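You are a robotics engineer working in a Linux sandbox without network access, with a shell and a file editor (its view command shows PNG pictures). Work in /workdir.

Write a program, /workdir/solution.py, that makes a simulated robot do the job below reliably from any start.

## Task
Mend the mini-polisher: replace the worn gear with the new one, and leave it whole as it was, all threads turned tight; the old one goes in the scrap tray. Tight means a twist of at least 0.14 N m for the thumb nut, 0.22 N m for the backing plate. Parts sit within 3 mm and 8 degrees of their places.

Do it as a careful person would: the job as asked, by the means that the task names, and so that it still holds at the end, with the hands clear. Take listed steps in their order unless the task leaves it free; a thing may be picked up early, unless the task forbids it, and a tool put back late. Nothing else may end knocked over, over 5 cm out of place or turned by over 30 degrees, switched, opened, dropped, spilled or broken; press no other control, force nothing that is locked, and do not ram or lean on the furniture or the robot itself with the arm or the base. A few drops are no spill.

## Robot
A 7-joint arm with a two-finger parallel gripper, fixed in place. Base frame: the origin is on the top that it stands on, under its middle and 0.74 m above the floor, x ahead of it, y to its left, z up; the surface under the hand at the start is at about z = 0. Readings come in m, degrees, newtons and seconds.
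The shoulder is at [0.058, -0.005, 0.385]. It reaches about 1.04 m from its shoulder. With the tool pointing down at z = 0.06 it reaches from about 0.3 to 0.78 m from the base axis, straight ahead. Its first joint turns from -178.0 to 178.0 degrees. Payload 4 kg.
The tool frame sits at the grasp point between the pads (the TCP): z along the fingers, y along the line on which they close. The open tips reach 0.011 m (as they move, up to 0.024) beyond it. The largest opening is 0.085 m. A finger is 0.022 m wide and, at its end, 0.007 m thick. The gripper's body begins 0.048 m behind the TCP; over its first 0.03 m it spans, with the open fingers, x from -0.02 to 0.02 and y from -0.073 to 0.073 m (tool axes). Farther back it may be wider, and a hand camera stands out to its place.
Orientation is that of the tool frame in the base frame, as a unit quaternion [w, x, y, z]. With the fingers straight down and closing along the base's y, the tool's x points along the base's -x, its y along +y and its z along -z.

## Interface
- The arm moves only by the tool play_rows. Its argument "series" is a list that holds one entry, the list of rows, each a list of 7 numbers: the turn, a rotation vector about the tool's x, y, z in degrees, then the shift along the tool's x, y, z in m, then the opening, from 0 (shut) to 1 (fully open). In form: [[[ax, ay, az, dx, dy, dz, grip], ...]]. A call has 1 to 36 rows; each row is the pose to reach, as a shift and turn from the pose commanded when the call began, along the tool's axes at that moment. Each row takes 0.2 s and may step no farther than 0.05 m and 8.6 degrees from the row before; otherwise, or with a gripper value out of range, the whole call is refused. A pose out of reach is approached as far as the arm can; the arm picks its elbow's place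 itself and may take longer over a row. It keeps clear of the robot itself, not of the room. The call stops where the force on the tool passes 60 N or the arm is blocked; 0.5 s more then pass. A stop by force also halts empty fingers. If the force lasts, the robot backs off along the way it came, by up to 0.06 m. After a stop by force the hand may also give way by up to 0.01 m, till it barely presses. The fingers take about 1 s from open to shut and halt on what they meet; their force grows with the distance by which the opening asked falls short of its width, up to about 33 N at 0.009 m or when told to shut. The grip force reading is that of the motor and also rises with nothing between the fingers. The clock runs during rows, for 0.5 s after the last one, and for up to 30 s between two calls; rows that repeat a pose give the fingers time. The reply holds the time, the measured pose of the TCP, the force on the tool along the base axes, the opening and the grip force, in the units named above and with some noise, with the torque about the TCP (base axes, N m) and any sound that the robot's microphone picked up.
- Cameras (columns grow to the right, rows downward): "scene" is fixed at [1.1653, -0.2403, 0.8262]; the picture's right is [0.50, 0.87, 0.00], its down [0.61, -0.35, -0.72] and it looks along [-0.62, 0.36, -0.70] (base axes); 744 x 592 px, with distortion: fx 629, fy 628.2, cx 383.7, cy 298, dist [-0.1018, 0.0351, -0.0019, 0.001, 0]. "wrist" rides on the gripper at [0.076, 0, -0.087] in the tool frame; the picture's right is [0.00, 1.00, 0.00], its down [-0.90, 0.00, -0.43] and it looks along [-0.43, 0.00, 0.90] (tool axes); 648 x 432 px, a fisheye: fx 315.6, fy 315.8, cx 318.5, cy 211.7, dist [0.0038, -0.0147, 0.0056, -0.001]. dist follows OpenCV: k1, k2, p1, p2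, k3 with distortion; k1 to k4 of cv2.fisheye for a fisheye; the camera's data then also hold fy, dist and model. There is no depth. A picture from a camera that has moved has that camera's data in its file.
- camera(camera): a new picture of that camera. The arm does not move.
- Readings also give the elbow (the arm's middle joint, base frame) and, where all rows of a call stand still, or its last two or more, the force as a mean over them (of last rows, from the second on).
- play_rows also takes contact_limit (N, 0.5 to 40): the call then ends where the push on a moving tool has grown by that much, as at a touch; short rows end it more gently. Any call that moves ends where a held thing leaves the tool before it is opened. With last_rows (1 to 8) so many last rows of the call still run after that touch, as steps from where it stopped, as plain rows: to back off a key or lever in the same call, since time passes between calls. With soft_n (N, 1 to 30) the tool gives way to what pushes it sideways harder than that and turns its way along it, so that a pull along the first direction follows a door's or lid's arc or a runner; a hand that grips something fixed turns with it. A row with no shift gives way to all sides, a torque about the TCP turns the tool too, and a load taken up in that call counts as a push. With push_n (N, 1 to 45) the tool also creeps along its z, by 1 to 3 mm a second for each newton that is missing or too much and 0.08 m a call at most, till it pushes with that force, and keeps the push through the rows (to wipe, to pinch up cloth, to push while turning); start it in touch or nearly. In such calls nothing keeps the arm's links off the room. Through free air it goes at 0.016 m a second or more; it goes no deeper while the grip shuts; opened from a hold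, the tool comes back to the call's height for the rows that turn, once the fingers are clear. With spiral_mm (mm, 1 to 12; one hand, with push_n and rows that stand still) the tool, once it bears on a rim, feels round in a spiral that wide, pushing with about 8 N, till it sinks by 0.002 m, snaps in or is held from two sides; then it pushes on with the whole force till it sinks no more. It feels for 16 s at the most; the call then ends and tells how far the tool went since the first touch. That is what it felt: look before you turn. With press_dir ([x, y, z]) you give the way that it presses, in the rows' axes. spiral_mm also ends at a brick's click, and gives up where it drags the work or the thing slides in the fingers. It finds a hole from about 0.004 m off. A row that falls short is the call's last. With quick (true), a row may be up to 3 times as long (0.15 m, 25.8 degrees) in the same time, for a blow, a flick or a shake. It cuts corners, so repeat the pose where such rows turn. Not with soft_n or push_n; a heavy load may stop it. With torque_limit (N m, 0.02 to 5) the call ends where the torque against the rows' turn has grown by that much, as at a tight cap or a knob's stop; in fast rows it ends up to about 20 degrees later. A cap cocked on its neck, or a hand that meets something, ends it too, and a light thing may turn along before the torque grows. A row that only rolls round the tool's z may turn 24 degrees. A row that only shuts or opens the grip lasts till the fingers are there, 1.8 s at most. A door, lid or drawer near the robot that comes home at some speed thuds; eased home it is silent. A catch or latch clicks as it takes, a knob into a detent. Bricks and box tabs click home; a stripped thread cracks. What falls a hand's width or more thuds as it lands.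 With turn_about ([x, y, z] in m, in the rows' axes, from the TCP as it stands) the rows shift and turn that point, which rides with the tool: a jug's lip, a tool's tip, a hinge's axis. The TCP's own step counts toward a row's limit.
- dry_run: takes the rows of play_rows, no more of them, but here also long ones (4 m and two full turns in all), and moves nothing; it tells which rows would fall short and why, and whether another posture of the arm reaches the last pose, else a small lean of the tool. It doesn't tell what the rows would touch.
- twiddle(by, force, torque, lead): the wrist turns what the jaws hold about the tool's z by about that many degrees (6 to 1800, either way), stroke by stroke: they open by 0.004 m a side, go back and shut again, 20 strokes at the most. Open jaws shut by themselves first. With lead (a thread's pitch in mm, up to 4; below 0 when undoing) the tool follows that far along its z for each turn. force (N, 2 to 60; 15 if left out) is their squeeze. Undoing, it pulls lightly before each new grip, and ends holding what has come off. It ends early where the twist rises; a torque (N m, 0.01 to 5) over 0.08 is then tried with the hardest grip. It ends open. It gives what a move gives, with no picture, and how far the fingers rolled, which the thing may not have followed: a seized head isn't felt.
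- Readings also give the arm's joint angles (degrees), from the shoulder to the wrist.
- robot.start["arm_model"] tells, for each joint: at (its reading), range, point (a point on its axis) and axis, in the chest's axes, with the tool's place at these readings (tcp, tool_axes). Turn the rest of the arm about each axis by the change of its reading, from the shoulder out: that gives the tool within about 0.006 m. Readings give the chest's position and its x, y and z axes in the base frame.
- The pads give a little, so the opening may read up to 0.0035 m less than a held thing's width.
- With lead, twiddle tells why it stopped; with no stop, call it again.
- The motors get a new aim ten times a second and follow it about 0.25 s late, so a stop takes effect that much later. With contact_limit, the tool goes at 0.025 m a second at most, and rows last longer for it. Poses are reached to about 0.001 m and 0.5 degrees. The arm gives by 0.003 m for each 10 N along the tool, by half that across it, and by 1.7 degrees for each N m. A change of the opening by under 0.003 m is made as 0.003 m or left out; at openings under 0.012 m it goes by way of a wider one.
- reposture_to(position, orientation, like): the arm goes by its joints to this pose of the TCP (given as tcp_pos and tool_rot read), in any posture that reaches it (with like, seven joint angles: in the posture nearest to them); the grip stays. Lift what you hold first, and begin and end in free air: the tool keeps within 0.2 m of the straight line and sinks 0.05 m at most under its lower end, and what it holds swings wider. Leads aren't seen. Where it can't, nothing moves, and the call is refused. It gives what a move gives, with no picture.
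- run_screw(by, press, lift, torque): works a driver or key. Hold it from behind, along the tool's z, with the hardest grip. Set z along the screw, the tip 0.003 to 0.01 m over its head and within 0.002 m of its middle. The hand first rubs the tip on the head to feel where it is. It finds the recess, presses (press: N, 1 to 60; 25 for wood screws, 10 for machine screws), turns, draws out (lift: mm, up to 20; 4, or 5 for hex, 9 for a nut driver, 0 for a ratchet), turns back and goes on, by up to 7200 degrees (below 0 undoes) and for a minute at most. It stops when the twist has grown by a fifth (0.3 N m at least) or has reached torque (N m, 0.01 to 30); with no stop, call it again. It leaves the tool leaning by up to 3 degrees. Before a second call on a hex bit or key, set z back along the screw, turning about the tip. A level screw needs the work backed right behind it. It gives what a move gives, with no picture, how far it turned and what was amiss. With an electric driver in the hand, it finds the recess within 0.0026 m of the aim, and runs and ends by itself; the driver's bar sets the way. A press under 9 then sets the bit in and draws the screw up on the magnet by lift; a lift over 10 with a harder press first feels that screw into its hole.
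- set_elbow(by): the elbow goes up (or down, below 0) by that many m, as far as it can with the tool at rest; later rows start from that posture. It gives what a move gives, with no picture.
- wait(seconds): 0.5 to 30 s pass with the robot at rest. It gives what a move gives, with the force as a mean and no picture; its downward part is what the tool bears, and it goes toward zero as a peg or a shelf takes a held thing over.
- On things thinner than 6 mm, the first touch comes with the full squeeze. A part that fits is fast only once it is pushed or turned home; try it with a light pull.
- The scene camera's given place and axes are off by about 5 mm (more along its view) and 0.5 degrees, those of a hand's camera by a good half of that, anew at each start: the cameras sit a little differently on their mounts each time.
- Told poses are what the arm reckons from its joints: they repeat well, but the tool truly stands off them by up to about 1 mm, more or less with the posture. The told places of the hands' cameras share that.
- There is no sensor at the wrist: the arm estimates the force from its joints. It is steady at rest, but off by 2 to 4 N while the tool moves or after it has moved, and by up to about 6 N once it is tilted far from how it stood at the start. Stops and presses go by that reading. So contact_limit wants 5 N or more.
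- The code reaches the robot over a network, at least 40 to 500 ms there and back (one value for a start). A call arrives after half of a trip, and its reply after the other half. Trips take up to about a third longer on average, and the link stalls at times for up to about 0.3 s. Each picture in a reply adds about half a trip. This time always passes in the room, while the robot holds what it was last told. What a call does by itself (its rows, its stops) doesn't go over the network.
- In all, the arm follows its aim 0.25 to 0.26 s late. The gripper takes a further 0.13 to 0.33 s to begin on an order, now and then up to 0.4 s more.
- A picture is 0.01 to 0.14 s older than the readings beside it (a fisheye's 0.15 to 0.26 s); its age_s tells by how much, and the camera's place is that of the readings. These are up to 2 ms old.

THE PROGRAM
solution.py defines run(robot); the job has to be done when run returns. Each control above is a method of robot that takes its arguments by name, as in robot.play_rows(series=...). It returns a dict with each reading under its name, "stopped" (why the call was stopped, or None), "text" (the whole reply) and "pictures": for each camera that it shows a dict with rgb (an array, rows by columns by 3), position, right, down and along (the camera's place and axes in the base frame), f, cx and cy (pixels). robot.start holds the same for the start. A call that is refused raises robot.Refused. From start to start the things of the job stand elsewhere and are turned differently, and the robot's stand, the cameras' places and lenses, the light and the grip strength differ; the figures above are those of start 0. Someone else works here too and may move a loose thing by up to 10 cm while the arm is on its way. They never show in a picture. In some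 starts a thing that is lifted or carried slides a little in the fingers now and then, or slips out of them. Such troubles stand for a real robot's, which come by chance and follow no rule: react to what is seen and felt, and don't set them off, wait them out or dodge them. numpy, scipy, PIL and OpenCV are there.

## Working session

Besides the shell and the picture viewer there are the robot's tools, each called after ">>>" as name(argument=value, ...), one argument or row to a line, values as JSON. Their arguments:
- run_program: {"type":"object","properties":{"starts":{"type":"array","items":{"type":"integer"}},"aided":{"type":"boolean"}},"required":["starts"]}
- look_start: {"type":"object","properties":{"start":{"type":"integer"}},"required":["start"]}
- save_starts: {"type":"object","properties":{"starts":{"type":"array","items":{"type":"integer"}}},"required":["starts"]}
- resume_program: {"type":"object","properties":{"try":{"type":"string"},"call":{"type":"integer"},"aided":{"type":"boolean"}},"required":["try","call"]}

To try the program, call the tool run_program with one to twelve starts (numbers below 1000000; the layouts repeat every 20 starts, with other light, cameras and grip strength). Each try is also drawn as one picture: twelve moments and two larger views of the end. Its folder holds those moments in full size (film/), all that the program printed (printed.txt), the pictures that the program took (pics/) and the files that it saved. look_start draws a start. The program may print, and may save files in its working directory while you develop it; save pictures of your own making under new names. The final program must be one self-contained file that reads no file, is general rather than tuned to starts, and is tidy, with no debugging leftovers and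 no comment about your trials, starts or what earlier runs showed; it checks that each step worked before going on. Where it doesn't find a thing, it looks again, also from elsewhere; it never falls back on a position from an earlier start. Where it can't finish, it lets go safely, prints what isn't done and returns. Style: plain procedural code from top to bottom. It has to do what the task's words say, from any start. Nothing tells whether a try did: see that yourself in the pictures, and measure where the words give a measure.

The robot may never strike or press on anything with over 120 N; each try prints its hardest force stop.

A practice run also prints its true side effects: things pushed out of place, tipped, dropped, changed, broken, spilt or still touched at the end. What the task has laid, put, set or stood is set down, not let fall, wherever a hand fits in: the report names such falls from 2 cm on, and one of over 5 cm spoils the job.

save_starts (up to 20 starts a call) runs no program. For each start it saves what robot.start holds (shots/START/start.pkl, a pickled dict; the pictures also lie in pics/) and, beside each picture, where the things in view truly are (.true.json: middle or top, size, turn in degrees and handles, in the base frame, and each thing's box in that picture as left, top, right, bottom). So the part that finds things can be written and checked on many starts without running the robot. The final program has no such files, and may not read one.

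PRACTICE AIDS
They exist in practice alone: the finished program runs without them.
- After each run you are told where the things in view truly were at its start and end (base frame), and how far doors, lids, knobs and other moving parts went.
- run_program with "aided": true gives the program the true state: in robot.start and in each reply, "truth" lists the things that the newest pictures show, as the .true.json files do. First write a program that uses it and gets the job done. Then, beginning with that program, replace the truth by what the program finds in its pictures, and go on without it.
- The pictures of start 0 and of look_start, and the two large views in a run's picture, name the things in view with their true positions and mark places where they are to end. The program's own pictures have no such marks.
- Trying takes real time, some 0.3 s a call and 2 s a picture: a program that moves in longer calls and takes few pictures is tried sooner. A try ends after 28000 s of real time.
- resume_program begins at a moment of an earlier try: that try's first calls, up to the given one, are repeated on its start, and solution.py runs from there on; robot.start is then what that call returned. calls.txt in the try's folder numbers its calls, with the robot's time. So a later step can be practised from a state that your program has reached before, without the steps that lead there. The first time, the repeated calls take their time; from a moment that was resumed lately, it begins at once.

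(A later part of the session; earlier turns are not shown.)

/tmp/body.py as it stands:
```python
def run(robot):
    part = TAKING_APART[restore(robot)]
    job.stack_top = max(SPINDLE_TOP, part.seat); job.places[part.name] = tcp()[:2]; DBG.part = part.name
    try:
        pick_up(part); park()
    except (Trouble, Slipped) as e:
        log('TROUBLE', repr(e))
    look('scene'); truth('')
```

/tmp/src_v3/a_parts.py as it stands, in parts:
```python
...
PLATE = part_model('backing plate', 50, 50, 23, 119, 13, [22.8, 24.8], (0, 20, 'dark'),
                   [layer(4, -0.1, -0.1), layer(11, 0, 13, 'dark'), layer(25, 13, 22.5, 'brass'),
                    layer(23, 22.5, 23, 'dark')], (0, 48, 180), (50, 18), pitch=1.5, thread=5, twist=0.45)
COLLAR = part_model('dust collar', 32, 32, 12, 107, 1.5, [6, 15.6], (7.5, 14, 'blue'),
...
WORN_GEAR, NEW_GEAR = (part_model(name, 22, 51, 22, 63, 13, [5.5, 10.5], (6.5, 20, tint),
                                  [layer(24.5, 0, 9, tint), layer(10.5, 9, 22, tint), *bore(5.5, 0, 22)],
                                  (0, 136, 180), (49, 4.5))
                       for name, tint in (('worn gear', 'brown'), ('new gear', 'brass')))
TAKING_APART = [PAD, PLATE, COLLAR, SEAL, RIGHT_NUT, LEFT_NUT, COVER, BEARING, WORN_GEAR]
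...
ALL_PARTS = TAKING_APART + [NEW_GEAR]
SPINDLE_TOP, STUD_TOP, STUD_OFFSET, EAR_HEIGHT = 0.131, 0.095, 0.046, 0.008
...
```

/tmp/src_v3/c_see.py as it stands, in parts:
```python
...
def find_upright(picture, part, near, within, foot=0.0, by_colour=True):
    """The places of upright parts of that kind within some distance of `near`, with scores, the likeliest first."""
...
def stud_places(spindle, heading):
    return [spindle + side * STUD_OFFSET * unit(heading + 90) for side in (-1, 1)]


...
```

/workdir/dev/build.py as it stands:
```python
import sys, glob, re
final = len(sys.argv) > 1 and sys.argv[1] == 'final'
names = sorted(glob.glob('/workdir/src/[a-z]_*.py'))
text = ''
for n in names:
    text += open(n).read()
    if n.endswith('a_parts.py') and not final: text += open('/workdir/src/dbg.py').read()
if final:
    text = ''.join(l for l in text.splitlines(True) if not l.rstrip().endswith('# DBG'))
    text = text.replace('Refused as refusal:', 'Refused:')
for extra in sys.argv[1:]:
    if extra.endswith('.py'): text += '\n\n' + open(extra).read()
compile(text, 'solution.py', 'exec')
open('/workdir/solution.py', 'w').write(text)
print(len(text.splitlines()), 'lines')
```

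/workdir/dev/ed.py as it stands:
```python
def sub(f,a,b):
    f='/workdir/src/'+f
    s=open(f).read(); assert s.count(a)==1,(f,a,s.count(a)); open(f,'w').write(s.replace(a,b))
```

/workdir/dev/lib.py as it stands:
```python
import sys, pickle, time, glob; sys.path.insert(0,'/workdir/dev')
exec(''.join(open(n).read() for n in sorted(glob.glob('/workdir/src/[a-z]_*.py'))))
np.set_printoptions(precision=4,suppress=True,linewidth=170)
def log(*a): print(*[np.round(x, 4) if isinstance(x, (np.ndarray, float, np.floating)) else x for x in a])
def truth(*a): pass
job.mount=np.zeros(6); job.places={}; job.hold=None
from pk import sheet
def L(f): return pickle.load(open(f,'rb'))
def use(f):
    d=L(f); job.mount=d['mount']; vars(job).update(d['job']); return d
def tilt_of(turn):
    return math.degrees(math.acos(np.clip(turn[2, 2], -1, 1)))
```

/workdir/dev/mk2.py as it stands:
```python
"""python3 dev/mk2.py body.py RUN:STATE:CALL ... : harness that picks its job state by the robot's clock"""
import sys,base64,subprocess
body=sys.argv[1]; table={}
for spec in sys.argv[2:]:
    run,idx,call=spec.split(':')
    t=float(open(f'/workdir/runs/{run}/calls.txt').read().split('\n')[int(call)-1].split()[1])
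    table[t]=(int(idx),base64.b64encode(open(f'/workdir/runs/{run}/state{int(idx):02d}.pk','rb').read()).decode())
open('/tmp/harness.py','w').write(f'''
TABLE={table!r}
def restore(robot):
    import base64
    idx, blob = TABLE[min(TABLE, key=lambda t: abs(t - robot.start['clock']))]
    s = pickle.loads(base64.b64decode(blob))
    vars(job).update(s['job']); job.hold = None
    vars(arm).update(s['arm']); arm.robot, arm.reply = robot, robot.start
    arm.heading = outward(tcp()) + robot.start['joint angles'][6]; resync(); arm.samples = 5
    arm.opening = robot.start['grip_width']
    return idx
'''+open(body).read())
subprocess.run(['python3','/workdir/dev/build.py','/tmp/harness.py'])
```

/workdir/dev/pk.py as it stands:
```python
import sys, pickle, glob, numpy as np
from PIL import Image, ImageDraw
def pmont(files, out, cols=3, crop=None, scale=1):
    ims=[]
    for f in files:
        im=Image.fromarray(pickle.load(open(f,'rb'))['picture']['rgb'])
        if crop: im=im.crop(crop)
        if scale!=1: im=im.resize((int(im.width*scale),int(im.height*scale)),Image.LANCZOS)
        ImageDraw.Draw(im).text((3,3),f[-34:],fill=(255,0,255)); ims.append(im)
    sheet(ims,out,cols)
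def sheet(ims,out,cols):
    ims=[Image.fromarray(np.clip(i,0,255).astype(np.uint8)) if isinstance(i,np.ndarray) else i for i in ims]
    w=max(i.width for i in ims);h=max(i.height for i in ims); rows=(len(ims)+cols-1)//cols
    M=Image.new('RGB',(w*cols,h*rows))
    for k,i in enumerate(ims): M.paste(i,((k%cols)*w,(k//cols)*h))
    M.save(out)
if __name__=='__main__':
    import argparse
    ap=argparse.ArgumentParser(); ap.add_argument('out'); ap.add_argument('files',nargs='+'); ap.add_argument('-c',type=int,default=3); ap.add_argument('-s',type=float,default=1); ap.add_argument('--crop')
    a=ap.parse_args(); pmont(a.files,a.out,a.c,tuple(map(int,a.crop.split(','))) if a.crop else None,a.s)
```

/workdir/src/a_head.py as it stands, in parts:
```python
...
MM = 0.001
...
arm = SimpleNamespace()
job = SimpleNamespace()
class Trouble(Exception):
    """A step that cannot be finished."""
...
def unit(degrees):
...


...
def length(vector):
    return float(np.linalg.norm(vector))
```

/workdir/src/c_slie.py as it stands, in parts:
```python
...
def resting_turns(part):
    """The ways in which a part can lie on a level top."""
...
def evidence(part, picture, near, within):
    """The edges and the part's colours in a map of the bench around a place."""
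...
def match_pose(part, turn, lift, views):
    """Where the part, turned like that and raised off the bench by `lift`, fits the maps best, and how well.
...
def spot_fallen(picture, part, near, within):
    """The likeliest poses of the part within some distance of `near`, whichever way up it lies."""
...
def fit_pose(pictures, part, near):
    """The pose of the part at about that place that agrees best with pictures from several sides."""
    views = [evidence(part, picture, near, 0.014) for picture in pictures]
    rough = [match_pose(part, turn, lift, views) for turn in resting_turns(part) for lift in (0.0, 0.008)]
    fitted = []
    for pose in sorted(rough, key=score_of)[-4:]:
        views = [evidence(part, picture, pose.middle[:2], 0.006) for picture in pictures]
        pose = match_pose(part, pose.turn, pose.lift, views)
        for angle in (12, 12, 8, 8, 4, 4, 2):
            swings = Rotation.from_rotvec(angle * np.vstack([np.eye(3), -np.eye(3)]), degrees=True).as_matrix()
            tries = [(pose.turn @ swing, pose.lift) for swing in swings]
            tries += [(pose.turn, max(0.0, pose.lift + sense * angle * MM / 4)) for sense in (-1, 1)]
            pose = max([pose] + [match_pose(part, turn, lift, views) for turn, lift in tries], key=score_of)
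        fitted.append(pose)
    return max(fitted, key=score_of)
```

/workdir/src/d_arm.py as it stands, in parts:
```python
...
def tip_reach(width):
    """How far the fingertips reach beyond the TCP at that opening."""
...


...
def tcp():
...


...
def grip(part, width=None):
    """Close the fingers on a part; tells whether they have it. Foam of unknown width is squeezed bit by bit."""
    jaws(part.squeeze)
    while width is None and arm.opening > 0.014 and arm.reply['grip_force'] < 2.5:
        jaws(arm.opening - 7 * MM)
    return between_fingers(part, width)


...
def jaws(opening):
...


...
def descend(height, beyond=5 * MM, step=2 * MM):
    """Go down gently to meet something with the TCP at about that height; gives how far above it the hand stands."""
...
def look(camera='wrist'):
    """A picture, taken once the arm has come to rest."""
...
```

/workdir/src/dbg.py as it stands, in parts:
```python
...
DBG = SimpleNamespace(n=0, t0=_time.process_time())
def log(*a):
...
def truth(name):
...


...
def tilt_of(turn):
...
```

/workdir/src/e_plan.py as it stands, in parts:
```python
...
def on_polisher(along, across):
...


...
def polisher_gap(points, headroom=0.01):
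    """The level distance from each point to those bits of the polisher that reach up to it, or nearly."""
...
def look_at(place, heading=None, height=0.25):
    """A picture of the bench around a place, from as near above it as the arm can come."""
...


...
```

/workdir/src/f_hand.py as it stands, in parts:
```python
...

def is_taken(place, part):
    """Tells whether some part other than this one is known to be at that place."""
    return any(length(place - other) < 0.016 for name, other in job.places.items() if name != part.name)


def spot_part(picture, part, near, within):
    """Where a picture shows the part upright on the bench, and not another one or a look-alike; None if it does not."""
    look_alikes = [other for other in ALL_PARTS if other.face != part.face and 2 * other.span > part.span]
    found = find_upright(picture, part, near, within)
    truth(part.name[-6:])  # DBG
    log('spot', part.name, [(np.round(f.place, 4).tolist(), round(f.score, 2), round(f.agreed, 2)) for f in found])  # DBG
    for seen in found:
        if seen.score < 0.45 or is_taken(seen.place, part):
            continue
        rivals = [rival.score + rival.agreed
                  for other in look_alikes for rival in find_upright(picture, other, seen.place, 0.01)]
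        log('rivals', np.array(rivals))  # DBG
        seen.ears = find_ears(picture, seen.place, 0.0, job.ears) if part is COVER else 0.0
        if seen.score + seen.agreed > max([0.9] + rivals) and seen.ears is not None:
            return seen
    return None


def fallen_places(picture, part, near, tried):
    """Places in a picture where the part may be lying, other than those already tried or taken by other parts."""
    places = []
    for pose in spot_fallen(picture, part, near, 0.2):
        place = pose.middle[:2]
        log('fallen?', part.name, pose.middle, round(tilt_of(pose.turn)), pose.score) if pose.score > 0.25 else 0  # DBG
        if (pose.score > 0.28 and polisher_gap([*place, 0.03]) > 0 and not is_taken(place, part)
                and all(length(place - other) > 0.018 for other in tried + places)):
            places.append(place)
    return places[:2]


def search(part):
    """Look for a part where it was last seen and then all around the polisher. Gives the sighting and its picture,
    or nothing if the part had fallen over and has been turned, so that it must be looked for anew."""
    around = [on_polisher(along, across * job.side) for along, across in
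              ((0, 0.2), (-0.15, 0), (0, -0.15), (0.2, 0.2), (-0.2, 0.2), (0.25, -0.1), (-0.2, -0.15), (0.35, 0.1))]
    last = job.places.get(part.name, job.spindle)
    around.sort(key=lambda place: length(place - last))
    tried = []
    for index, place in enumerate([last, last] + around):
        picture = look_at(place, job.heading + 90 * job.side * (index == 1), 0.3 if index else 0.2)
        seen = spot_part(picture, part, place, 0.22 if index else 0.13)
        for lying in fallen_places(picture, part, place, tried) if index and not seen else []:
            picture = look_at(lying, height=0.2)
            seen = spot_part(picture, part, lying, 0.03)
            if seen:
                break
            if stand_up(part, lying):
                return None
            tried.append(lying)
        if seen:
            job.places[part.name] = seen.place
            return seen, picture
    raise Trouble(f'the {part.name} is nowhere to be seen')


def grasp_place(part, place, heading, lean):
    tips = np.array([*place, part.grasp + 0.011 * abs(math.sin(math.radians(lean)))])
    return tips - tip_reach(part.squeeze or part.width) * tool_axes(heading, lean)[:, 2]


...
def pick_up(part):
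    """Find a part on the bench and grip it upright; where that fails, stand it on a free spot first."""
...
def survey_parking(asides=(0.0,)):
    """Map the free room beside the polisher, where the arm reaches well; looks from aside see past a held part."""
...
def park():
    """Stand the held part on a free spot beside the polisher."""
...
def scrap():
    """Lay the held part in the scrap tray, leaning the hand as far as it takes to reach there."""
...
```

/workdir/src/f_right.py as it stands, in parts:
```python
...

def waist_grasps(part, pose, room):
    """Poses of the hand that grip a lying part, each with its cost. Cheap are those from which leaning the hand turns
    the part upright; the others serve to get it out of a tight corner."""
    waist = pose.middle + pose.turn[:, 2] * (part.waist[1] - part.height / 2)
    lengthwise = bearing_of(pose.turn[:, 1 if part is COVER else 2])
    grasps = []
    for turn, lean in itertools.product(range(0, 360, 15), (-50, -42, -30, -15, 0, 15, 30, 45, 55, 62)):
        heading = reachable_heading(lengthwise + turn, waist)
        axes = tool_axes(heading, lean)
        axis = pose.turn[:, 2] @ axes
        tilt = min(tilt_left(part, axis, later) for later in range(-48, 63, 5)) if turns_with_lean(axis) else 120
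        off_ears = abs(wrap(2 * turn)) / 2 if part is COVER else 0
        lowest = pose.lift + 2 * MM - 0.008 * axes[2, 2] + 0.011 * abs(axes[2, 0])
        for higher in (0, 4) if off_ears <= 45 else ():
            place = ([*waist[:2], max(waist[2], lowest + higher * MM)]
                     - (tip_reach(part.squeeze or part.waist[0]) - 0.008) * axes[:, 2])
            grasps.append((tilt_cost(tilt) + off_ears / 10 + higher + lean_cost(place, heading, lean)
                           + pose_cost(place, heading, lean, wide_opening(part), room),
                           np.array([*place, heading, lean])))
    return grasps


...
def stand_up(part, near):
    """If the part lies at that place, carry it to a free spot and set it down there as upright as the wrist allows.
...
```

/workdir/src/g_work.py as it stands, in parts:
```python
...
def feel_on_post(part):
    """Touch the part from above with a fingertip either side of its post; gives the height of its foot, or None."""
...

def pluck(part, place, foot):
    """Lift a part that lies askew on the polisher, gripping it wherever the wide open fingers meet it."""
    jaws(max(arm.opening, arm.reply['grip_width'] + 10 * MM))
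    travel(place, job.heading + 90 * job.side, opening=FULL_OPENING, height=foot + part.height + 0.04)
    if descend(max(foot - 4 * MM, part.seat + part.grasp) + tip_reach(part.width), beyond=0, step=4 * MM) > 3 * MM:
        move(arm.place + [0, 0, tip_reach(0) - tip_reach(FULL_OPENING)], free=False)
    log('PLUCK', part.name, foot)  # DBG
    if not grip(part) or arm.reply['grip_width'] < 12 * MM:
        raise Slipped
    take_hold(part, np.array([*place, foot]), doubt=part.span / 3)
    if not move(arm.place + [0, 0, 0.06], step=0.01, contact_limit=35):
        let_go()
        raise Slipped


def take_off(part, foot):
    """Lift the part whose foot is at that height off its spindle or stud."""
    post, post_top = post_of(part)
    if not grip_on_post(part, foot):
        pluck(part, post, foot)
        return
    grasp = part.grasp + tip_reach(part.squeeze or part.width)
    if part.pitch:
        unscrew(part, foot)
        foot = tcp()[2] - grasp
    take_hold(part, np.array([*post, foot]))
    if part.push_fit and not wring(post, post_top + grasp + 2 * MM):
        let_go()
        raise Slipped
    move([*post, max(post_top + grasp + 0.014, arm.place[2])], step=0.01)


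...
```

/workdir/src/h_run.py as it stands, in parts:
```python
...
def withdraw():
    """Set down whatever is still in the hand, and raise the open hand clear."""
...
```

```bash
cd /workdir; cp -r src /tmp/src_v4; python3 - <<'E'
exec(open('/workdir/dev/ed.py').read())
sub('d_arm.py', '''    jaws(part.squeeze)
    while width''', '''    for _ in range(2 if part.squeeze else 1):  # foam needs a moment to settle
        jaws(part.squeeze)
    while width''')
sub('g_work.py', "    jaws(max(arm.opening, arm.reply['grip_width'] + 10 * MM))\n", "    jaws(max(part.width, arm.reply['grip_width']) + 10 * MM)\n")
sub('a_parts.py', "(0, 48, 180), (50, 18), pitch=1.5, thread=5, twist=0.45)", "(0, 48, 90, 180), (50, 18), pitch=1.5, thread=5, twist=0.45)")
sub('a_parts.py', "(0, 136, 180), (49, 4.5))", "(0, 90, 136, 180), (49, 4.5))")
s=open('/workdir/src/f_hand.py').read()
a=s.index('def is_taken('); b=s.index('def spot_part(')
s=s[:a]+'''def is_taken(place, part):
    """Tells whether the polisher or some part other than this one is known to be at that place."""
    return (polisher_gap([*place, 0.03]) == 0
            or any(length(place - other) < 0.016 for name, other in job.places.items() if name != part.name))


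'''+s[b:]
a=s.index('def fallen_places('); b=s.index('def grasp_place(')
s=s[:a]+'''def fallen_places(picture, part, near, tried):
    """Places in a picture where the part may be lying, other than those already tried or taken."""
    places = []
    for pose in spot_fallen(picture, part, near, 0.2):
        place = pose.middle[:2]
        log('fallen?', part.name, pose.middle, round(tilt_of(pose.turn)), pose.score) if pose.score > 0.25 else 0  # DBG
        if (pose.score > 0.28 and not is_taken(place, part)
                and all(length(place - other) > 0.018 for other in tried + places)):
            places.append(place)
    return places[:3]


def shows_again(part, place, picture):
    """Tells whether the part shows at that place from another side too; what is not down on the bench does not."""
    stands = [place + 0.09 * unit(job.heading + turn * job.side) for turn in (0, 90, 180)]
    for stand in sorted(stands, key=lambda stand: -length(stand - picture['position'][:2]))[:2]:
        again = look_at(stand, height=0.3)
        places = [seen.place for seen in find_upright(again, part, place, 0.01) if seen.score > 0.45]
        places += [pose.middle[:2] for pose in spot_fallen(again, part, place, 0.0) if pose.score > 0.25]
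        log('again', place, [round(1000 * length(other - place)) for other in places])  # DBG
        if any(length(other - place) < 0.01 for other in places):
            return True
    return False


def search(part):
    """Look for a part where it was last seen and then all around the polisher. Gives the sighting and its picture,
    or nothing if the part had fallen over and has been turned, so that it must be looked for anew."""
    around = [on_polisher(along, across * job.side) for along, across in
              ((0, 0.2), (-0.15, 0), (0, -0.15), (0.2, 0.2), (-0.2, 0.2), (0.25, -0.1), (-0.2, -0.15), (0.35, 0.1))]
    last = job.places.get(part.name, job.spindle)
    around.sort(key=lambda place: length(place - last))
    tried = []
    for index, place in enumerate([last, last] + around):
        picture = look_at(place, job.heading + 90 * job.side * (index == 1), 0.3 if index else 0.2)
        seen = spot_part(picture, part, place, 0.22 if index else 0.13)
        if seen and (length(seen.place - last) < 0.01 or shows_again(part, seen.place, picture)):
            return seen, picture
        for lying in fallen_places(picture, part, place, tried) if index else []:
            if not shows_again(part, lying, picture):
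                continue
            close = look_at(lying, height=0.2)
            seen = spot_part(close, part, lying, 0.03)
            if seen:
                return seen, close
            if stand_up(part, lying):
                return None
            tried.append(lying)
    raise Trouble(f'the {part.name} is nowhere to be seen')


'''+s[b:]
open('/workdir/src/f_hand.py','w').write(s)
E
grep -n "search(" src/*.py
```

```text
src/f_hand.py:97:def search(part):
src/f_hand.py:178:        found = search(part)
src/h_run.py:45:    search(NEW_GEAR)
```

```bash
cd /workdir; python3 - <<'E'
s=open('/workdir/src/f_hand.py').read()
a=s.index("        picture = look_at(place, job.heading + 90 * job.side * (index == 1)"); b=s.index("    raise Trouble(f'the {part.name} is nowhere")
s=s[:a]+'''        picture = wide = look_at(place, job.heading + 90 * job.side * (index == 1), 0.3 if index else 0.2)
        seen = spot_part(wide, part, place, 0.22 if index else 0.13)
        if seen and length(seen.place - last) > 0.01 and not shows_again(part, seen.place, wide):
            seen = None
        for lying in fallen_places(wide, part, place, tried) if index and not seen else []:
            if shows_again(part, lying, wide):
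                picture = look_at(lying, height=0.2)
                seen = spot_part(picture, part, lying, 0.03)
                if seen:
                    break
                if stand_up(part, lying):
                    return None
                tried.append(lying)
        if seen:
            job.places[part.name] = seen.place
            return seen, picture
'''+s[b:]
open('/workdir/src/f_hand.py','w').write(s)
E
ls runs/044_start214/*.pkl | sed -n 10,30p; python3 dev/pk.py /tmp/a.png runs/044_start214/0093_drop.pkl $(ls runs/044_start214/*.pkl | awk -F/ '$3>"0094"' | head -3) -c 2
```

```text
runs/044_start214/0037_look_at.pkl
runs/044_start214/0048_drop.pkl
runs/044_start214/0069_look_at.pkl
runs/044_start214/0093_drop.pkl
runs/044_start214/0105_look_at.pkl
runs/044_start214/0110_look_at.pkl
runs/044_start214/0114_look_at.pkl
runs/044_start214/0117_look_at.pkl
runs/044_start214/0120_look_at.pkl
runs/044_start214/0123_look_at.pkl
runs/044_start214/0126_look_at.pkl
runs/044_start214/0129_look_at.pkl
runs/044_start214/0133_look_at.pkl
runs/044_start214/0136_look_at.pkl
runs/044_start214/0139_look_at.pkl
runs/044_start214/0142_look_at.pkl
runs/044_start214/0145_look_at.pkl
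runs/044_start214/0148_look_at.pkl
runs/044_start214/0151_look_at.pkl
runs/044_start214/0155_look_at.pkl
runs/044_start214/0158_look_at.pkl
```

View /tmp/a.png

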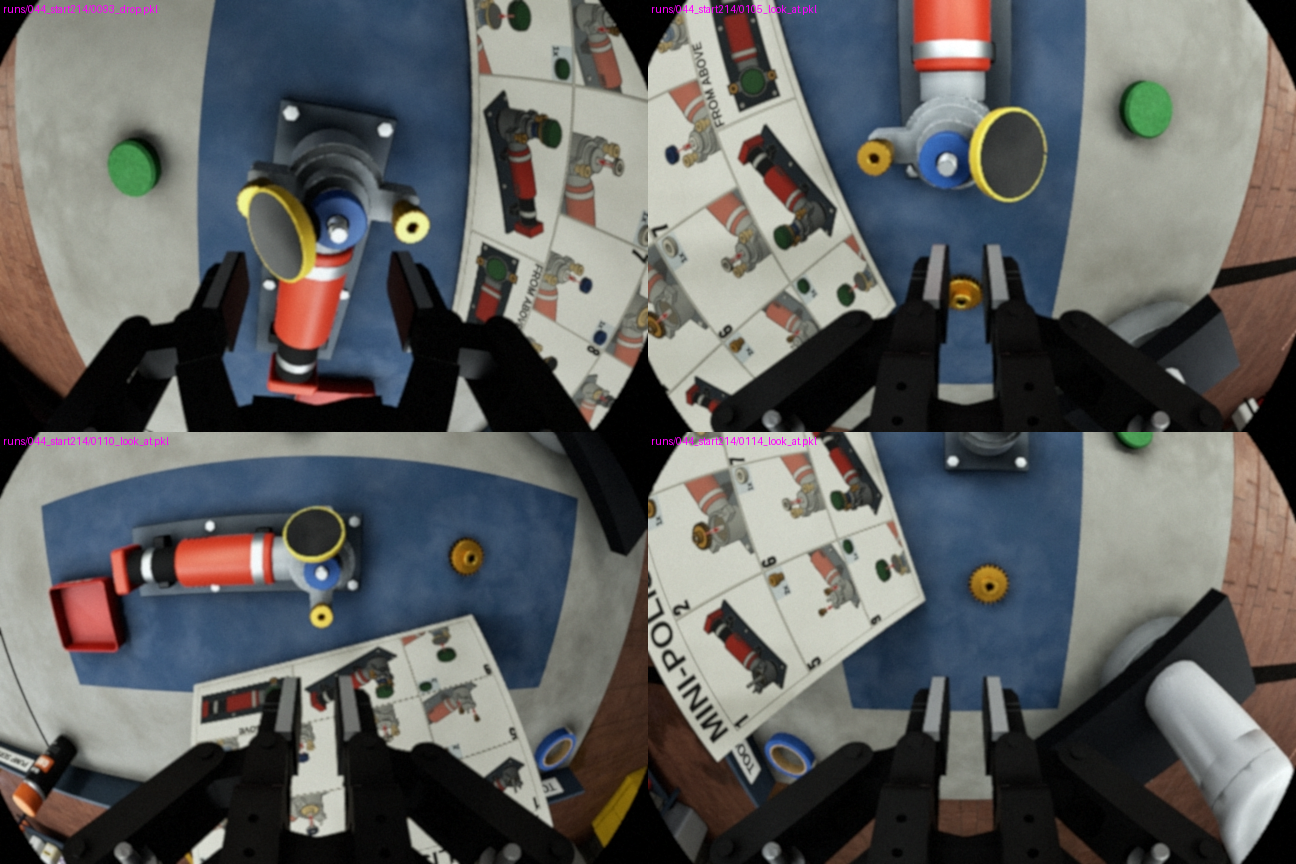

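```bash
cd /workdir; cat > /tmp/t1.py <<'E'
exec(open('/workdir/dev/lib.py').read())
fs=sorted(glob.glob('/workdir/runs/044_start214/*look_at.pkl'))
ds=[(f,L(f)) for f in fs if int(f.split('/')[-1][:4])>100]
use(ds[0][0])
for f,d in ds[:40]:
    p=np.array(d['picture']['position']); r=p[:2]-job.spindle
    print(f[-16:], round(r@unit(job.heading),3), round(r@unit(job.heading+90),3), round(p[2],3))
E
python3 /tmp/t1.py
```

```text
0105_look_at.pkl 0.048 -0.01 0.287
0110_look_at.pkl 0.002 -0.056 0.387
0114_look_at.pkl -0.092 0.024 0.387
0117_look_at.pkl -0.033 0.16 0.287
0120_look_at.pkl -0.004 0.05 0.277
0123_look_at.pkl 0.046 0.16 0.277
0126_look_at.pkl -0.004 0.159 0.276
0129_look_at.pkl -0.074 0.16 0.277
0133_look_at.pkl -0.065 0.148 0.386
0136_look_at.pkl 0.045 0.15 0.386
0139_look_at.pkl 0.111 0.173 0.287
0142_look_at.pkl 0.142 0.064 0.277
0145_look_at.pkl 0.191 0.172 0.277
0148_look_at.pkl 0.141 0.172 0.277
0151_look_at.pkl 0.072 0.172 0.277
0155_look_at.pkl 0.078 0.173 0.386
0158_look_at.pkl 0.075 -0.194 0.386
0161_look_at.pkl -0.153 0.149 0.386
0164_look_at.pkl 0.296 0.102 0.387
0167_look_at.pkl 0.247 -0.199 0.386
0170_look_at.pkl 0.024 -0.072 0.386
0173_look_at.pkl -0.108 -0.527 0.286
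0176_look_at.pkl -0.125 -0.533 0.276
0179_look_at.pkl 0.016 -0.435 0.277
0182_look_at.pkl 0.07 -0.172 0.276
0189_look_at.pkl -0.23 -0.548 0.275
0193_look_at.pkl -0.186 -0.546 0.386
0196_look_at.pkl 0.395 -0.1 0.389
```

```bash
cd /workdir; cat > /tmp/t1.py <<'E'
exec(open('/workdir/dev/lib.py').read())
ds=[use('/workdir/runs/044_start214/%04d_look_at.pkl'%n) for n in (105,110,120,142)]
pictures=[d['picture'] for d in ds]
print([t for t in ds[0]['truth'] if 'plate' in t['name']], job.spindle)
for part in ALL_PARTS:
    t0=time.time(); out=[]
    for floor in np.arange(0.06,0.125,0.008):
        lowered=[{**p,'position':p['position']-np.array([0,0,floor])} for p in pictures]
        views=[evidence(part,p,job.spindle,0.055) for p in lowered]
        out+=[(max((match_pose(part,turn,0.0,views) for turn in resting_turns(part)),key=score_of),floor,lowered)]
    pose,floor,lowered=max(out,key=lambda o:o[0].score)
    t1=time.time()
    fine=fit_pose(lowered,part,pose.middle[:2])
    r=fine.middle[:2]-job.spindle
    print(part.name,'rough %.2f'%pose.score,'fine %.2f'%fine.score,np.round([r@unit(job.heading),r@unit(job.heading+90),fine.middle[2]+floor],3),round(tilt_of(fine.turn)),'t %.1f %.1f'%(t1-t0,time.time()-t1))
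E
python3 /tmp/t1.py
```

```text
[{'name': 'backing plate', 'centre': [0.428, -0.06, 0.12], 'size': [0.05, 0.05, 0.023], 'yaw': 85.0, 'tilt': 36, 'foot_top_z': [0.092, 0.149]}] [ 0.4451 -0.0358]
foam pad rough 0.12 fine 0.20 [ 0.017 -0.044  0.153] 98 t 5.7 4.0
backing plate rough 0.60 fine 0.67 [ 0.004 -0.03   0.12 ] 42 t 9.9 4.3
dust collar rough 0.61 fine 0.62 [-0.001  0.001  0.115] 2 t 2.7 2.2
grease seal rough 0.36 fine 0.38 [ 0.042 -0.002  0.074] 78 t 2.6 2.0
right thumb nut rough 0.73 fine 0.82 [-0.001  0.048  0.095] 8 t 2.8 1.9
left thumb nut rough 0.73 fine 0.82 [-0.001  0.048  0.095] 8 t 2.8 1.8
gear cover rough 0.10 fine 0.10 [ 0.007 -0.046  0.135] 4 t 16.1 7.5
ball bearing rough 0.34 fine 0.34 [0.041 0.    0.076] 78 t 4.1 2.6
worn gear rough 0.08 fine 0.11 [ 0.044 -0.007  0.084] 99 t 5.8 3.2
new gear rough 0.23 fine 0.25 [ 0.005 -0.03   0.123] 139 t 5.8 3.1
```

```bash
cd /workdir; python3 - <<'E'
exec(open('/workdir/dev/ed.py').read())
sub('g_work.py','''def pluck(part, place, foot):
    """Lift a part that lies askew on the polisher, gripping it wherever the wide open fingers meet it."""''','''def pluck(part, place, foot, tips):
    """Lift a part that lies askew on the polisher, with the fingers brought down wide open to the height `tips`."""''')
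sub('g_work.py',"if descend(max(foot - 4 * MM, part.seat + part.grasp) + tip_reach(part.width), beyond=0, step=4 * MM) > 3 * MM:","if descend(tips + tip_reach(part.width), beyond=0, step=4 * MM) > 3 * MM:")
sub('g_work.py',"        pluck(part, post, foot)\n","        pluck(part, post, foot, max(foot - 4 * MM, part.seat + part.grasp))\n")
sub('g_work.py','''def take_off(part, foot):''','''def dislodge(part):
    """If the part has come to lie on top of the polisher's head, move it to the bench; tells whether it was there."""
    pictures = [look_at(on_polisher(along, across * job.side), height=0.22)
                for along, across in ((0, 0), (0.07, 0), (0, 0.09), (-0.06, 0))]
    pose, level = spot_raised(pictures, part, job.spindle)
    waist = waist_of(part, pose) + [0, 0, level]
    truth(part.name[-6:]); log('LODGED', part.name, waist, pose.score, round(tilt_of(pose.turn)))  # DBG
    if pose.score < 0.45 or any(length(waist[:2] - stud) < 0.008 for stud in stud_places(job.spindle, job.heading)):
        return False
    survey_parking()
    with suppress(Slipped):
        pluck(part, waist[:2], level + pose.lift, waist[2] - 5 * MM)
        park()
    return True


def take_off(part, foot):''')
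sub('f_hand.py',"    raise Trouble(f'the {part.name} is nowhere to be seen')\n","    if not dislodge(part):\n        raise Trouble(f'the {part.name} is nowhere to be seen')\n    return None\n")
sub('f_hand.py','''or nothing if the part had fallen over and has been turned, so that it must be looked for anew."""''','''or nothing if the part had fallen and has been moved, so that it must be looked for anew."""''')
sub('f_right.py',"    waist = pose.middle + pose.turn[:, 2] * (part.waist[1] - part.height / 2)\n","    waist = waist_of(part, pose)\n")
sub('f_right.py',"def waist_grasps(","def waist_of(part, pose):\n    return pose.middle + pose.turn[:, 2] * (part.waist[1] - part.height / 2)\n\n\ndef waist_grasps(")
sub('c_slie.py','''    return max(fitted, key=score_of)
''','''    return max(fitted, key=score_of)


def spot_raised(pictures, part, near):
    """The likeliest pose of the part lying on something about as high as the polisher's head, and that level."""
    found = []
    for level in np.arange(0.06, 0.125, 0.008):
        lowered = [{**picture, 'position': picture['position'] - np.array([0, 0, level])} for picture in pictures]
        views = [evidence(part, picture, near, 0.055) for picture in lowered]
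        found += [(match_pose(part, turn, 0.0, views), level, lowered) for turn in resting_turns(part)]
    pose, level, lowered = max(found, key=lambda entry: entry[0].score)
    return fit_pose(lowered, part, pose.middle[:2]), level
''')
E
cat > /tmp/b2.py <<'E'
def run(robot):
    idx = restore(robot)
    part = TAKING_APART[idx - 1]; DBG.part = part.name
    job.places[part.name] = tcp()[:2]
    job.stack_top = max(SPINDLE_TOP, part.seat + part.height)
    try:
        for attempt in range(5):
            try:
                foot = feel_on_post(part)
                if foot is None:
                    pick_up(part)
                else:
                    take_off(part, foot)
                job.stack_top = max(SPINDLE_TOP, part.seat)
                scrap() if part is WORN_GEAR else park()
                break
            except Slipped:
                log('SLIPPED', part.name)
                job.places[part.name] = tcp()[:2]
                jaws(part.width + 10 * MM)
        if part is PLATE:
            pick_up(part); park()
        print('done')
    except Trouble as t:
        print('Stopped', t)
    withdraw()
    look('scene'); truth('')
E
python3 dev/mk2.py /tmp/b2.py 044_start200:5:315 044_start208:5:245 044_start214:2:94 044_start217:9:584 044_start203:4:218; for s in 200:315 208:245 214:94 217:584 203:218; do sed -n "${s#*:}p" runs/044_start${s%:*}/calls.txt; done
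```

```text
1655 lines
315 479.9 s play_rows
245 482.9 s wait
94 188.9 s wait
584 1047.0 s play_rows
218 363.1 s wait
```

```bash
cd /workdir; for s in 200:485.0 208:484.5 214:190.7 217:1055.1 203:365.8; do grep " ${s#*:} s" runs/044_start${s%:*}/calls.txt; done
```

```text
320 485.0 s play_rows
247 484.5 s play_rows
96 190.7 s play_rows
591 1055.1 s play_rows
221 365.8 s play_rows
```

```bash
cd /workdir; python3 dev/mk2.py /tmp/b2.py 044_start200:5:320 044_start208:5:247 044_start214:2:96 044_start217:9:591 044_start203:4:221
```

```text
1655 lines
```

>>> resume_program(
  try="044_start214",
  call=96,
  aided=true,
)

```text
start 214: the program ran to its end; ended at 454 s after 139 calls; force stops 0; side effects: none; picture: runs/045_start214/film.png
truly, at the start (base frame, m): new gear middle [0.309, 0.097, 0.011], turned -69.0 degrees; gear cover middle [0.445, -0.035, 0.087], turned -45.0 degrees; grease seal middle [0.445, -0.035, 0.103], turned -45.0 degrees; dust collar middle [0.445, -0.035, 0.113], turned -45.0 degrees; foam pad middle [0.445, -0.035, 0.154], turned -45.0 degrees; thumb nut middle [0.413, -0.068, 0.096], turned -45.0 degrees; thumb nut middle [0.478, -0.003, 0.096], turned -45.0 degrees; backing plate middle [0.445, -0.035, 0.13], turned -45.0 degrees; scrap tray top [0.753, -0.244, 0.004], turned -45.0 degrees
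truly, at the end (base frame, m): new gear middle [0.309, 0.097, 0.011], turned -69.0 degrees; gear cover middle [0.445, -0.035, 0.087], turned -45.0 degrees; grease seal middle [0.445, -0.035, 0.103], turned -45.0 degrees; dust collar middle [0.445, -0.035, 0.113], turned -42.0 degrees; foam pad middle [0.285, -0.23, 0.011], turned 8.0 degrees; thumb nut middle [0.413, -0.068, 0.096], turned -45.0 degrees; thumb nut middle [0.478, -0.003, 0.096], turned -45.0 degrees; backing plate middle [0.456, -0.301, 0.012], turned 107.0 degrees; scrap tray top [0.753, -0.244, 0.004], turned -45.0 degrees; scrap tray middle [0.753, -0.244, 0.015], turned -45.0 degrees
done
```

>>> resume_program(
  try="044_start208",
  call=247,
  aided=true,
)

```text
start 208: the program ran to its end; ended at 653 s after 103 calls; force stops 0; side effects: none; picture: runs/046_start208/film.png
truly, at the start (base frame, m): new gear middle [0.314, 0.447, 0.011], turned 143.0 degrees; gear cover middle [0.34, 0.29, 0.087], turned 0.0 degrees; grease seal middle [0.34, 0.29, 0.103], turned 0.0 degrees; dust collar middle [0.34, 0.29, 0.113], turned 0.0 degrees; foam pad middle [0.34, 0.29, 0.154], turned 0.0 degrees; thumb nut middle [0.34, 0.244, 0.096], turned 0.0 degrees; thumb nut middle [0.34, 0.336, 0.096], turned 0.0 degrees; backing plate middle [0.34, 0.29, 0.13], turned 0.0 degrees; scrap tray top [0.705, 0.36, 0.004], turned 0.0 degrees
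truly, at the end (base frame, m): new gear middle [0.314, 0.447, 0.011], turned 143.0 degrees; gear cover middle [0.34, 0.29, 0.087], turned 0.0 degrees; grease seal middle [0.404, 0.047, 0.004], turned 0.0 degrees; dust collar middle [0.531, 0.123, 0.006], turned -17.0 degrees; foam pad middle [0.381, 0.196, 0.011], turned -92.0 degrees; thumb nut middle [0.457, 0.028, 0.013], turned -47.0 degrees; thumb nut middle [0.34, 0.336, 0.096], turned 0.0 degrees; backing plate middle [0.488, 0.103, 0.012], turned 100.0 degrees; scrap tray top [0.705, 0.36, 0.004], turned 0.0 degrees; scrap tray middle [0.705, 0.36, 0.015], turned 0.0 degrees
done
```

>>> resume_program(
  try="044_start200",
  call=320,
  aided=true,
)

```text
start 200: the program ran to its end; ended at 748 s after 187 calls; force stops 0; side effects: none; picture: runs/047_start200/film.png
truly, at the start (base frame, m): new gear middle [0.313, 0.261, 0.011], turned 82.0 degrees; gear cover middle [0.49, 0.14, 0.087], turned 0.0 degrees; grease seal middle [0.49, 0.14, 0.103], turned 0.0 degrees; dust collar middle [0.49, 0.14, 0.113], turned 0.0 degrees; foam pad middle [0.49, 0.14, 0.154], turned 0.0 degrees; thumb nut middle [0.49, 0.094, 0.096], turned 0.0 degrees; thumb nut middle [0.49, 0.186, 0.096], turned 0.0 degrees; backing plate middle [0.49, 0.14, 0.13], turned 0.0 degrees; scrap tray top [0.855, 0.21, 0.004], turned 0.0 degrees
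truly, at the end (base frame, m): 
done
```

>>> resume_program(
  try="044_start217",
  call=591,
  aided=true,
)

```text
start 217: the program ran to its end; ended at 1438 s after 245 calls; force stops 0; side effects: none; picture: runs/048_start217/film.png
truly, at the start (base frame, m): new gear middle [0.267, -0.28, 0.011], turned -60.0 degrees; gear cover middle [0.41, -0.212, 0.087], turned -45.0 degrees; grease seal middle [0.41, -0.212, 0.103], turned -45.0 degrees; dust collar middle [0.41, -0.212, 0.113], turned -45.0 degrees; foam pad middle [0.41, -0.212, 0.154], turned -45.0 degrees; thumb nut middle [0.378, -0.245, 0.096], turned -45.0 degrees; thumb nut middle [0.443, -0.18, 0.096], turned -45.0 degrees; backing plate middle [0.41, -0.212, 0.13], turned -45.0 degrees; scrap tray top [0.718, -0.421, 0.004], turned -45.0 degrees; leaflet middle [0.636, 0.023, 0.133], turned -47.0 degrees
truly, at the end (base frame, m): new gear middle [0.267, -0.28, 0.011], turned -60.0 degrees; ball bearing middle [0.363, -0.497, 0.005], turned 10.0 degrees; gear cover middle [0.133, -0.324, 0.012], turned -45.0 degrees; grease seal middle [0.429, -0.469, 0.004], turned 45.0 degrees; dust collar middle [0.217, -0.343, 0.006], turned -45.0 degrees; foam pad middle [0.303, -0.363, 0.011], turned -45.0 degrees; thumb nut middle [0.289, -0.438, 0.013], turned -174.0 degrees; thumb nut middle [0.231, -0.403, 0.013], turned 111.0 degrees; backing plate middle [0.367, -0.425, 0.012], turned 161.0 degrees; worn gear middle [0.704, -0.411, 0.015], turned -107.0 degrees; scrap tray top [0.718, -0.421, 0.004], turned -45.0 degrees; scrap tray middle [0.718, -0.421, 0.015], turned -45.0 degrees; aerosol can middle [1.089, -0.354, 0.104], turned -28.0 degrees
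done
```

>>> resume_program(
  try="044_start203",
  call=221,
  aided=true,
)

```text
start 203: the program ran to its end; ended at 1404 s after 715 calls; force stops 0; side effects: mini seal on the floor; picture: runs/049_start203/film.png
truly, at the start (base frame, m): new gear middle [0.309, -0.028, 0.011], turned -80.0 degrees; gear cover middle [0.49, 0.19, 0.087], turned 0.0 degrees; grease seal middle [0.49, 0.19, 0.103], turned 0.0 degrees; dust collar middle [0.49, 0.19, 0.113], turned 0.0 degrees; foam pad middle [0.49, 0.19, 0.154], turned 0.0 degrees; thumb nut middle [0.49, 0.144, 0.096], turned 0.0 degrees; thumb nut middle [0.49, 0.236, 0.096], turned 0.0 degrees; backing plate middle [0.49, 0.19, 0.13], turned 0.0 degrees; scrap tray top [0.855, 0.26, 0.004], turned 0.0 degrees; leaflet middle [0.487, 0.485, 0.133], turned 3.0 degrees
truly, at the end (base frame, m): new gear middle [0.309, -0.028, 0.011], turned -80.0 degrees; gear cover middle [0.49, 0.19, 0.087], turned 0.0 degrees; dust collar middle [0.406, 0.022, 0.006], turned 50.0 degrees; foam pad middle [0.49, 0.01, 0.011], turned 0.0 degrees; thumb nut middle [0.49, 0.144, 0.096], turned 0.0 degrees; thumb nut middle [0.49, 0.236, 0.096], turned 0.0 degrees; backing plate middle [0.576, 0.013, 0.012], turned -13.0 degrees; scrap tray top [0.855, 0.26, 0.004], turned 0.0 degrees; leaflet middle [0.475, 0.54, 0.133], turned 3.0 degrees
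Stopped the grease seal is nowhere to be seen
```

```bash
cd /workdir; for r in runs/04[5-9]_*; do echo "== $r"; grep -E "^(again|LODGED|PLUCK|POSE|SLIPPED|RIGHT rel|plan)" $r/log.txt | cut -c1-130 | head -70; done
```

```text
== runs/045_start214
again [0.5017 0.1338] []
again [0.5017 0.1338] []
again [0.6131 0.0396] [11]
again [0.6131 0.0396] []
again [ 0.2961 -0.1728] [1]
POSE backing plate [ 0.2969 -0.1728  0.0115] tilt 180 dir 0 lift 0.0 score 0.8615
RIGHT released at tilt 70.0 [ 0.3967 -0.2981]
again [ 0.3818 -0.3077] [2, 1]
plan backing plate 46.2753 0 0.65
plan backing plate 69.4315 0 0.9724
== runs/046_start208
again [0.3377 0.3837] []
again [0.3377 0.3837] []
again [0.3373 0.3829] []
again [0.3373 0.3829] []
again [0.4301 0.1037] [2]
POSE right thumb nut [0.4301 0.1005 0.0109] tilt 87 dir 120 lift 0.0 score 0.5595
RIGHT released at tilt 5.4012 [ 0.4816 -0.0105]
again [ 0.4941 -0.0107] [1, 1]
plan right thumb nut 133.5828 0 0.4724
== runs/047_start200
again [0.4916 0.2278] []
again [0.4916 0.2278] []
again [0.4916 0.2277] []
again [0.4916 0.2277] []
again [ 0.5249 -0.0672] [1]
POSE right thumb nut [ 0.5249 -0.068   0.0109] tilt 90 dir 75 lift 0.0 score 0.5436
RIGHT released at tilt 29.5015 [ 0.3886 -0.132 ]
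again [ 0.3974 -0.1256] [2]
POSE right thumb nut [ 0.3958 -0.1256  0.0109] tilt 87 dir 36 lift 0.0 score 0.5901
RIGHT released at tilt 0.9976 [ 0.5246 -0.144 ]
plan right thumb nut 102.8187 0 0.5641
== runs/048_start217
again [ 0.242  -0.1467] [4, 4]
POSE worn gear [ 0.2412 -0.1459  0.0149] tilt 146 dir 142 lift 0.0 score 0.3953
RIGHT released at tilt 121.5885 [ 0.3669 -0.5949]
again [ 0.3485 -0.6189] [4]
POSE worn gear [ 0.3501 -0.6189  0.0169] tilt 148 dir 60 lift 0.002 score 0.4525
SLIPPED while righting worn gear
plan worn gear 0.0417 0 2.725
POSE worn gear [ 0.3497 -0.6053  0.0124] tilt 172 dir 128 lift 0.0 score 0.3779
RIGHT released at tilt 70.2084 [ 0.2709 -0.5189]
again [ 0.2452 -0.5084] [0, 2]
plan worn gear 0.0417 0 2.8404
POSE worn gear [ 0.2588 -0.5268  0.0192] tilt 124 dir 60 lift 0.0 score 0.0
again [ 0.2925 -0.569 ] [1, 1]
plan worn gear -14.9583 0 4.4962
SLIPPED worn gear
again [ 0.5774 -0.4508] [0, 1]
plan worn gear -89.9583 0 3.3019
== runs/049_start203
again [0.6331 0.2315] [2]
POSE grease seal [0.6339 0.2299 0.0134] tilt 90 dir -88 lift 0.0 score 0.2025
again [0.6323 0.1507] []
again [0.6323 0.1507] []
again [0.4507 0.3827] [34]
again [0.4507 0.3827] []
again [0.5202 0.4024] [27]
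again [0.5202 0.4024] [34]
again [0.6106 0.4   ] []
again [0.6106 0.4   ] [34]
again [0.565  0.4672] [34]
again [0.565  0.4672] [33]
again [0.4592 0.2322] [20]
again [0.4592 0.2322] [28]
again [0.148  0.1514] []
again [0.148  0.1514] [52]
again [0.1496 0.2274] []
again [0.1496 0.2274] []
again [0.5846 0.0524] []
again [0.5846 0.0524] [33]
again [ 0.5534 -0.01  ] [30]
again [ 0.5534 -0.01  ] []
again [0.4846 0.0532] [33]
again [0.4846 0.0532] [56]
again [0.4178 0.4622] [17]
again [0.4178 0.4622] [48]
again [0.4122 0.4174] [28]
again [0.4122 0.4174] [44]
again [0.3274 0.435 ] [33]
again [0.3274 0.435 ] [26]
again [0.7047 0.4119] [26]
again [0.7047 0.4119] [8]
POSE grease seal [0.6967 0.4119 0.0165] tilt 90 dir 180 lift 0.003 score 0.4377
again [0.5775 0.4951] [52]
again [0.5775 0.4951] [44]
again [0.5335 0.4895] [52]
again [0.5335 0.4895] [18]
again [0.4943 0.4207] [33]
again [0.4943 0.4207] [42]
again [0.7383 0.2295] []
again [0.7383 0.2295] [5]
POSE grease seal [0.7391 0.2247 0.0134] tilt 90 dir 0 lift 0.0 score 0.2285
again [0.6359 0.4095] [44]
again [0.6359 0.4095] [9]
POSE grease seal [0.6279 0.4127 0.0139] tilt 100 dir 0 lift 0.0 score 0.3248
again [0.5799 0.5047] [43]
again [0.5799 0.5047] [40]
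again [0.6191 0.5127] [31]
again [0.6191 0.5127] [42]
again [0.5559 0.4119] [31]
again [0.5559 0.4119] [2]
POSE grease seal [0.5567 0.4143 0.0137] tilt 94 dir -1 lift 0.0 score 0.3206
again [0.5183 0.4135] [42]
again [0.5183 0.4135] [32]
again [0.5159 0.5143] [35]
again [0.5159 0.5143] [30]
again [0.4351 0.4791] [17]
again [0.4351 0.4791] [52]
again [0.5794 0.5072] [46]
again [0.5794 0.5072] [45]
again [0.4978 0.4392] [33]
again [0.4978 0.4392] [53]
again [0.4026 0.5328] [53]
again [0.4026 0.5328] [42]
again [0.6447 0.4895] [39]
again [0.6447 0.4895] [28]
again [0.7383 0.2287] []
again [0.7383 0.2287] [4]
POSE grease seal [0.7391 0.2239 0.0134] tilt 90 dir 0 lift 0.0 score 0.2403
again [0.3186 0.4926] [43]
```

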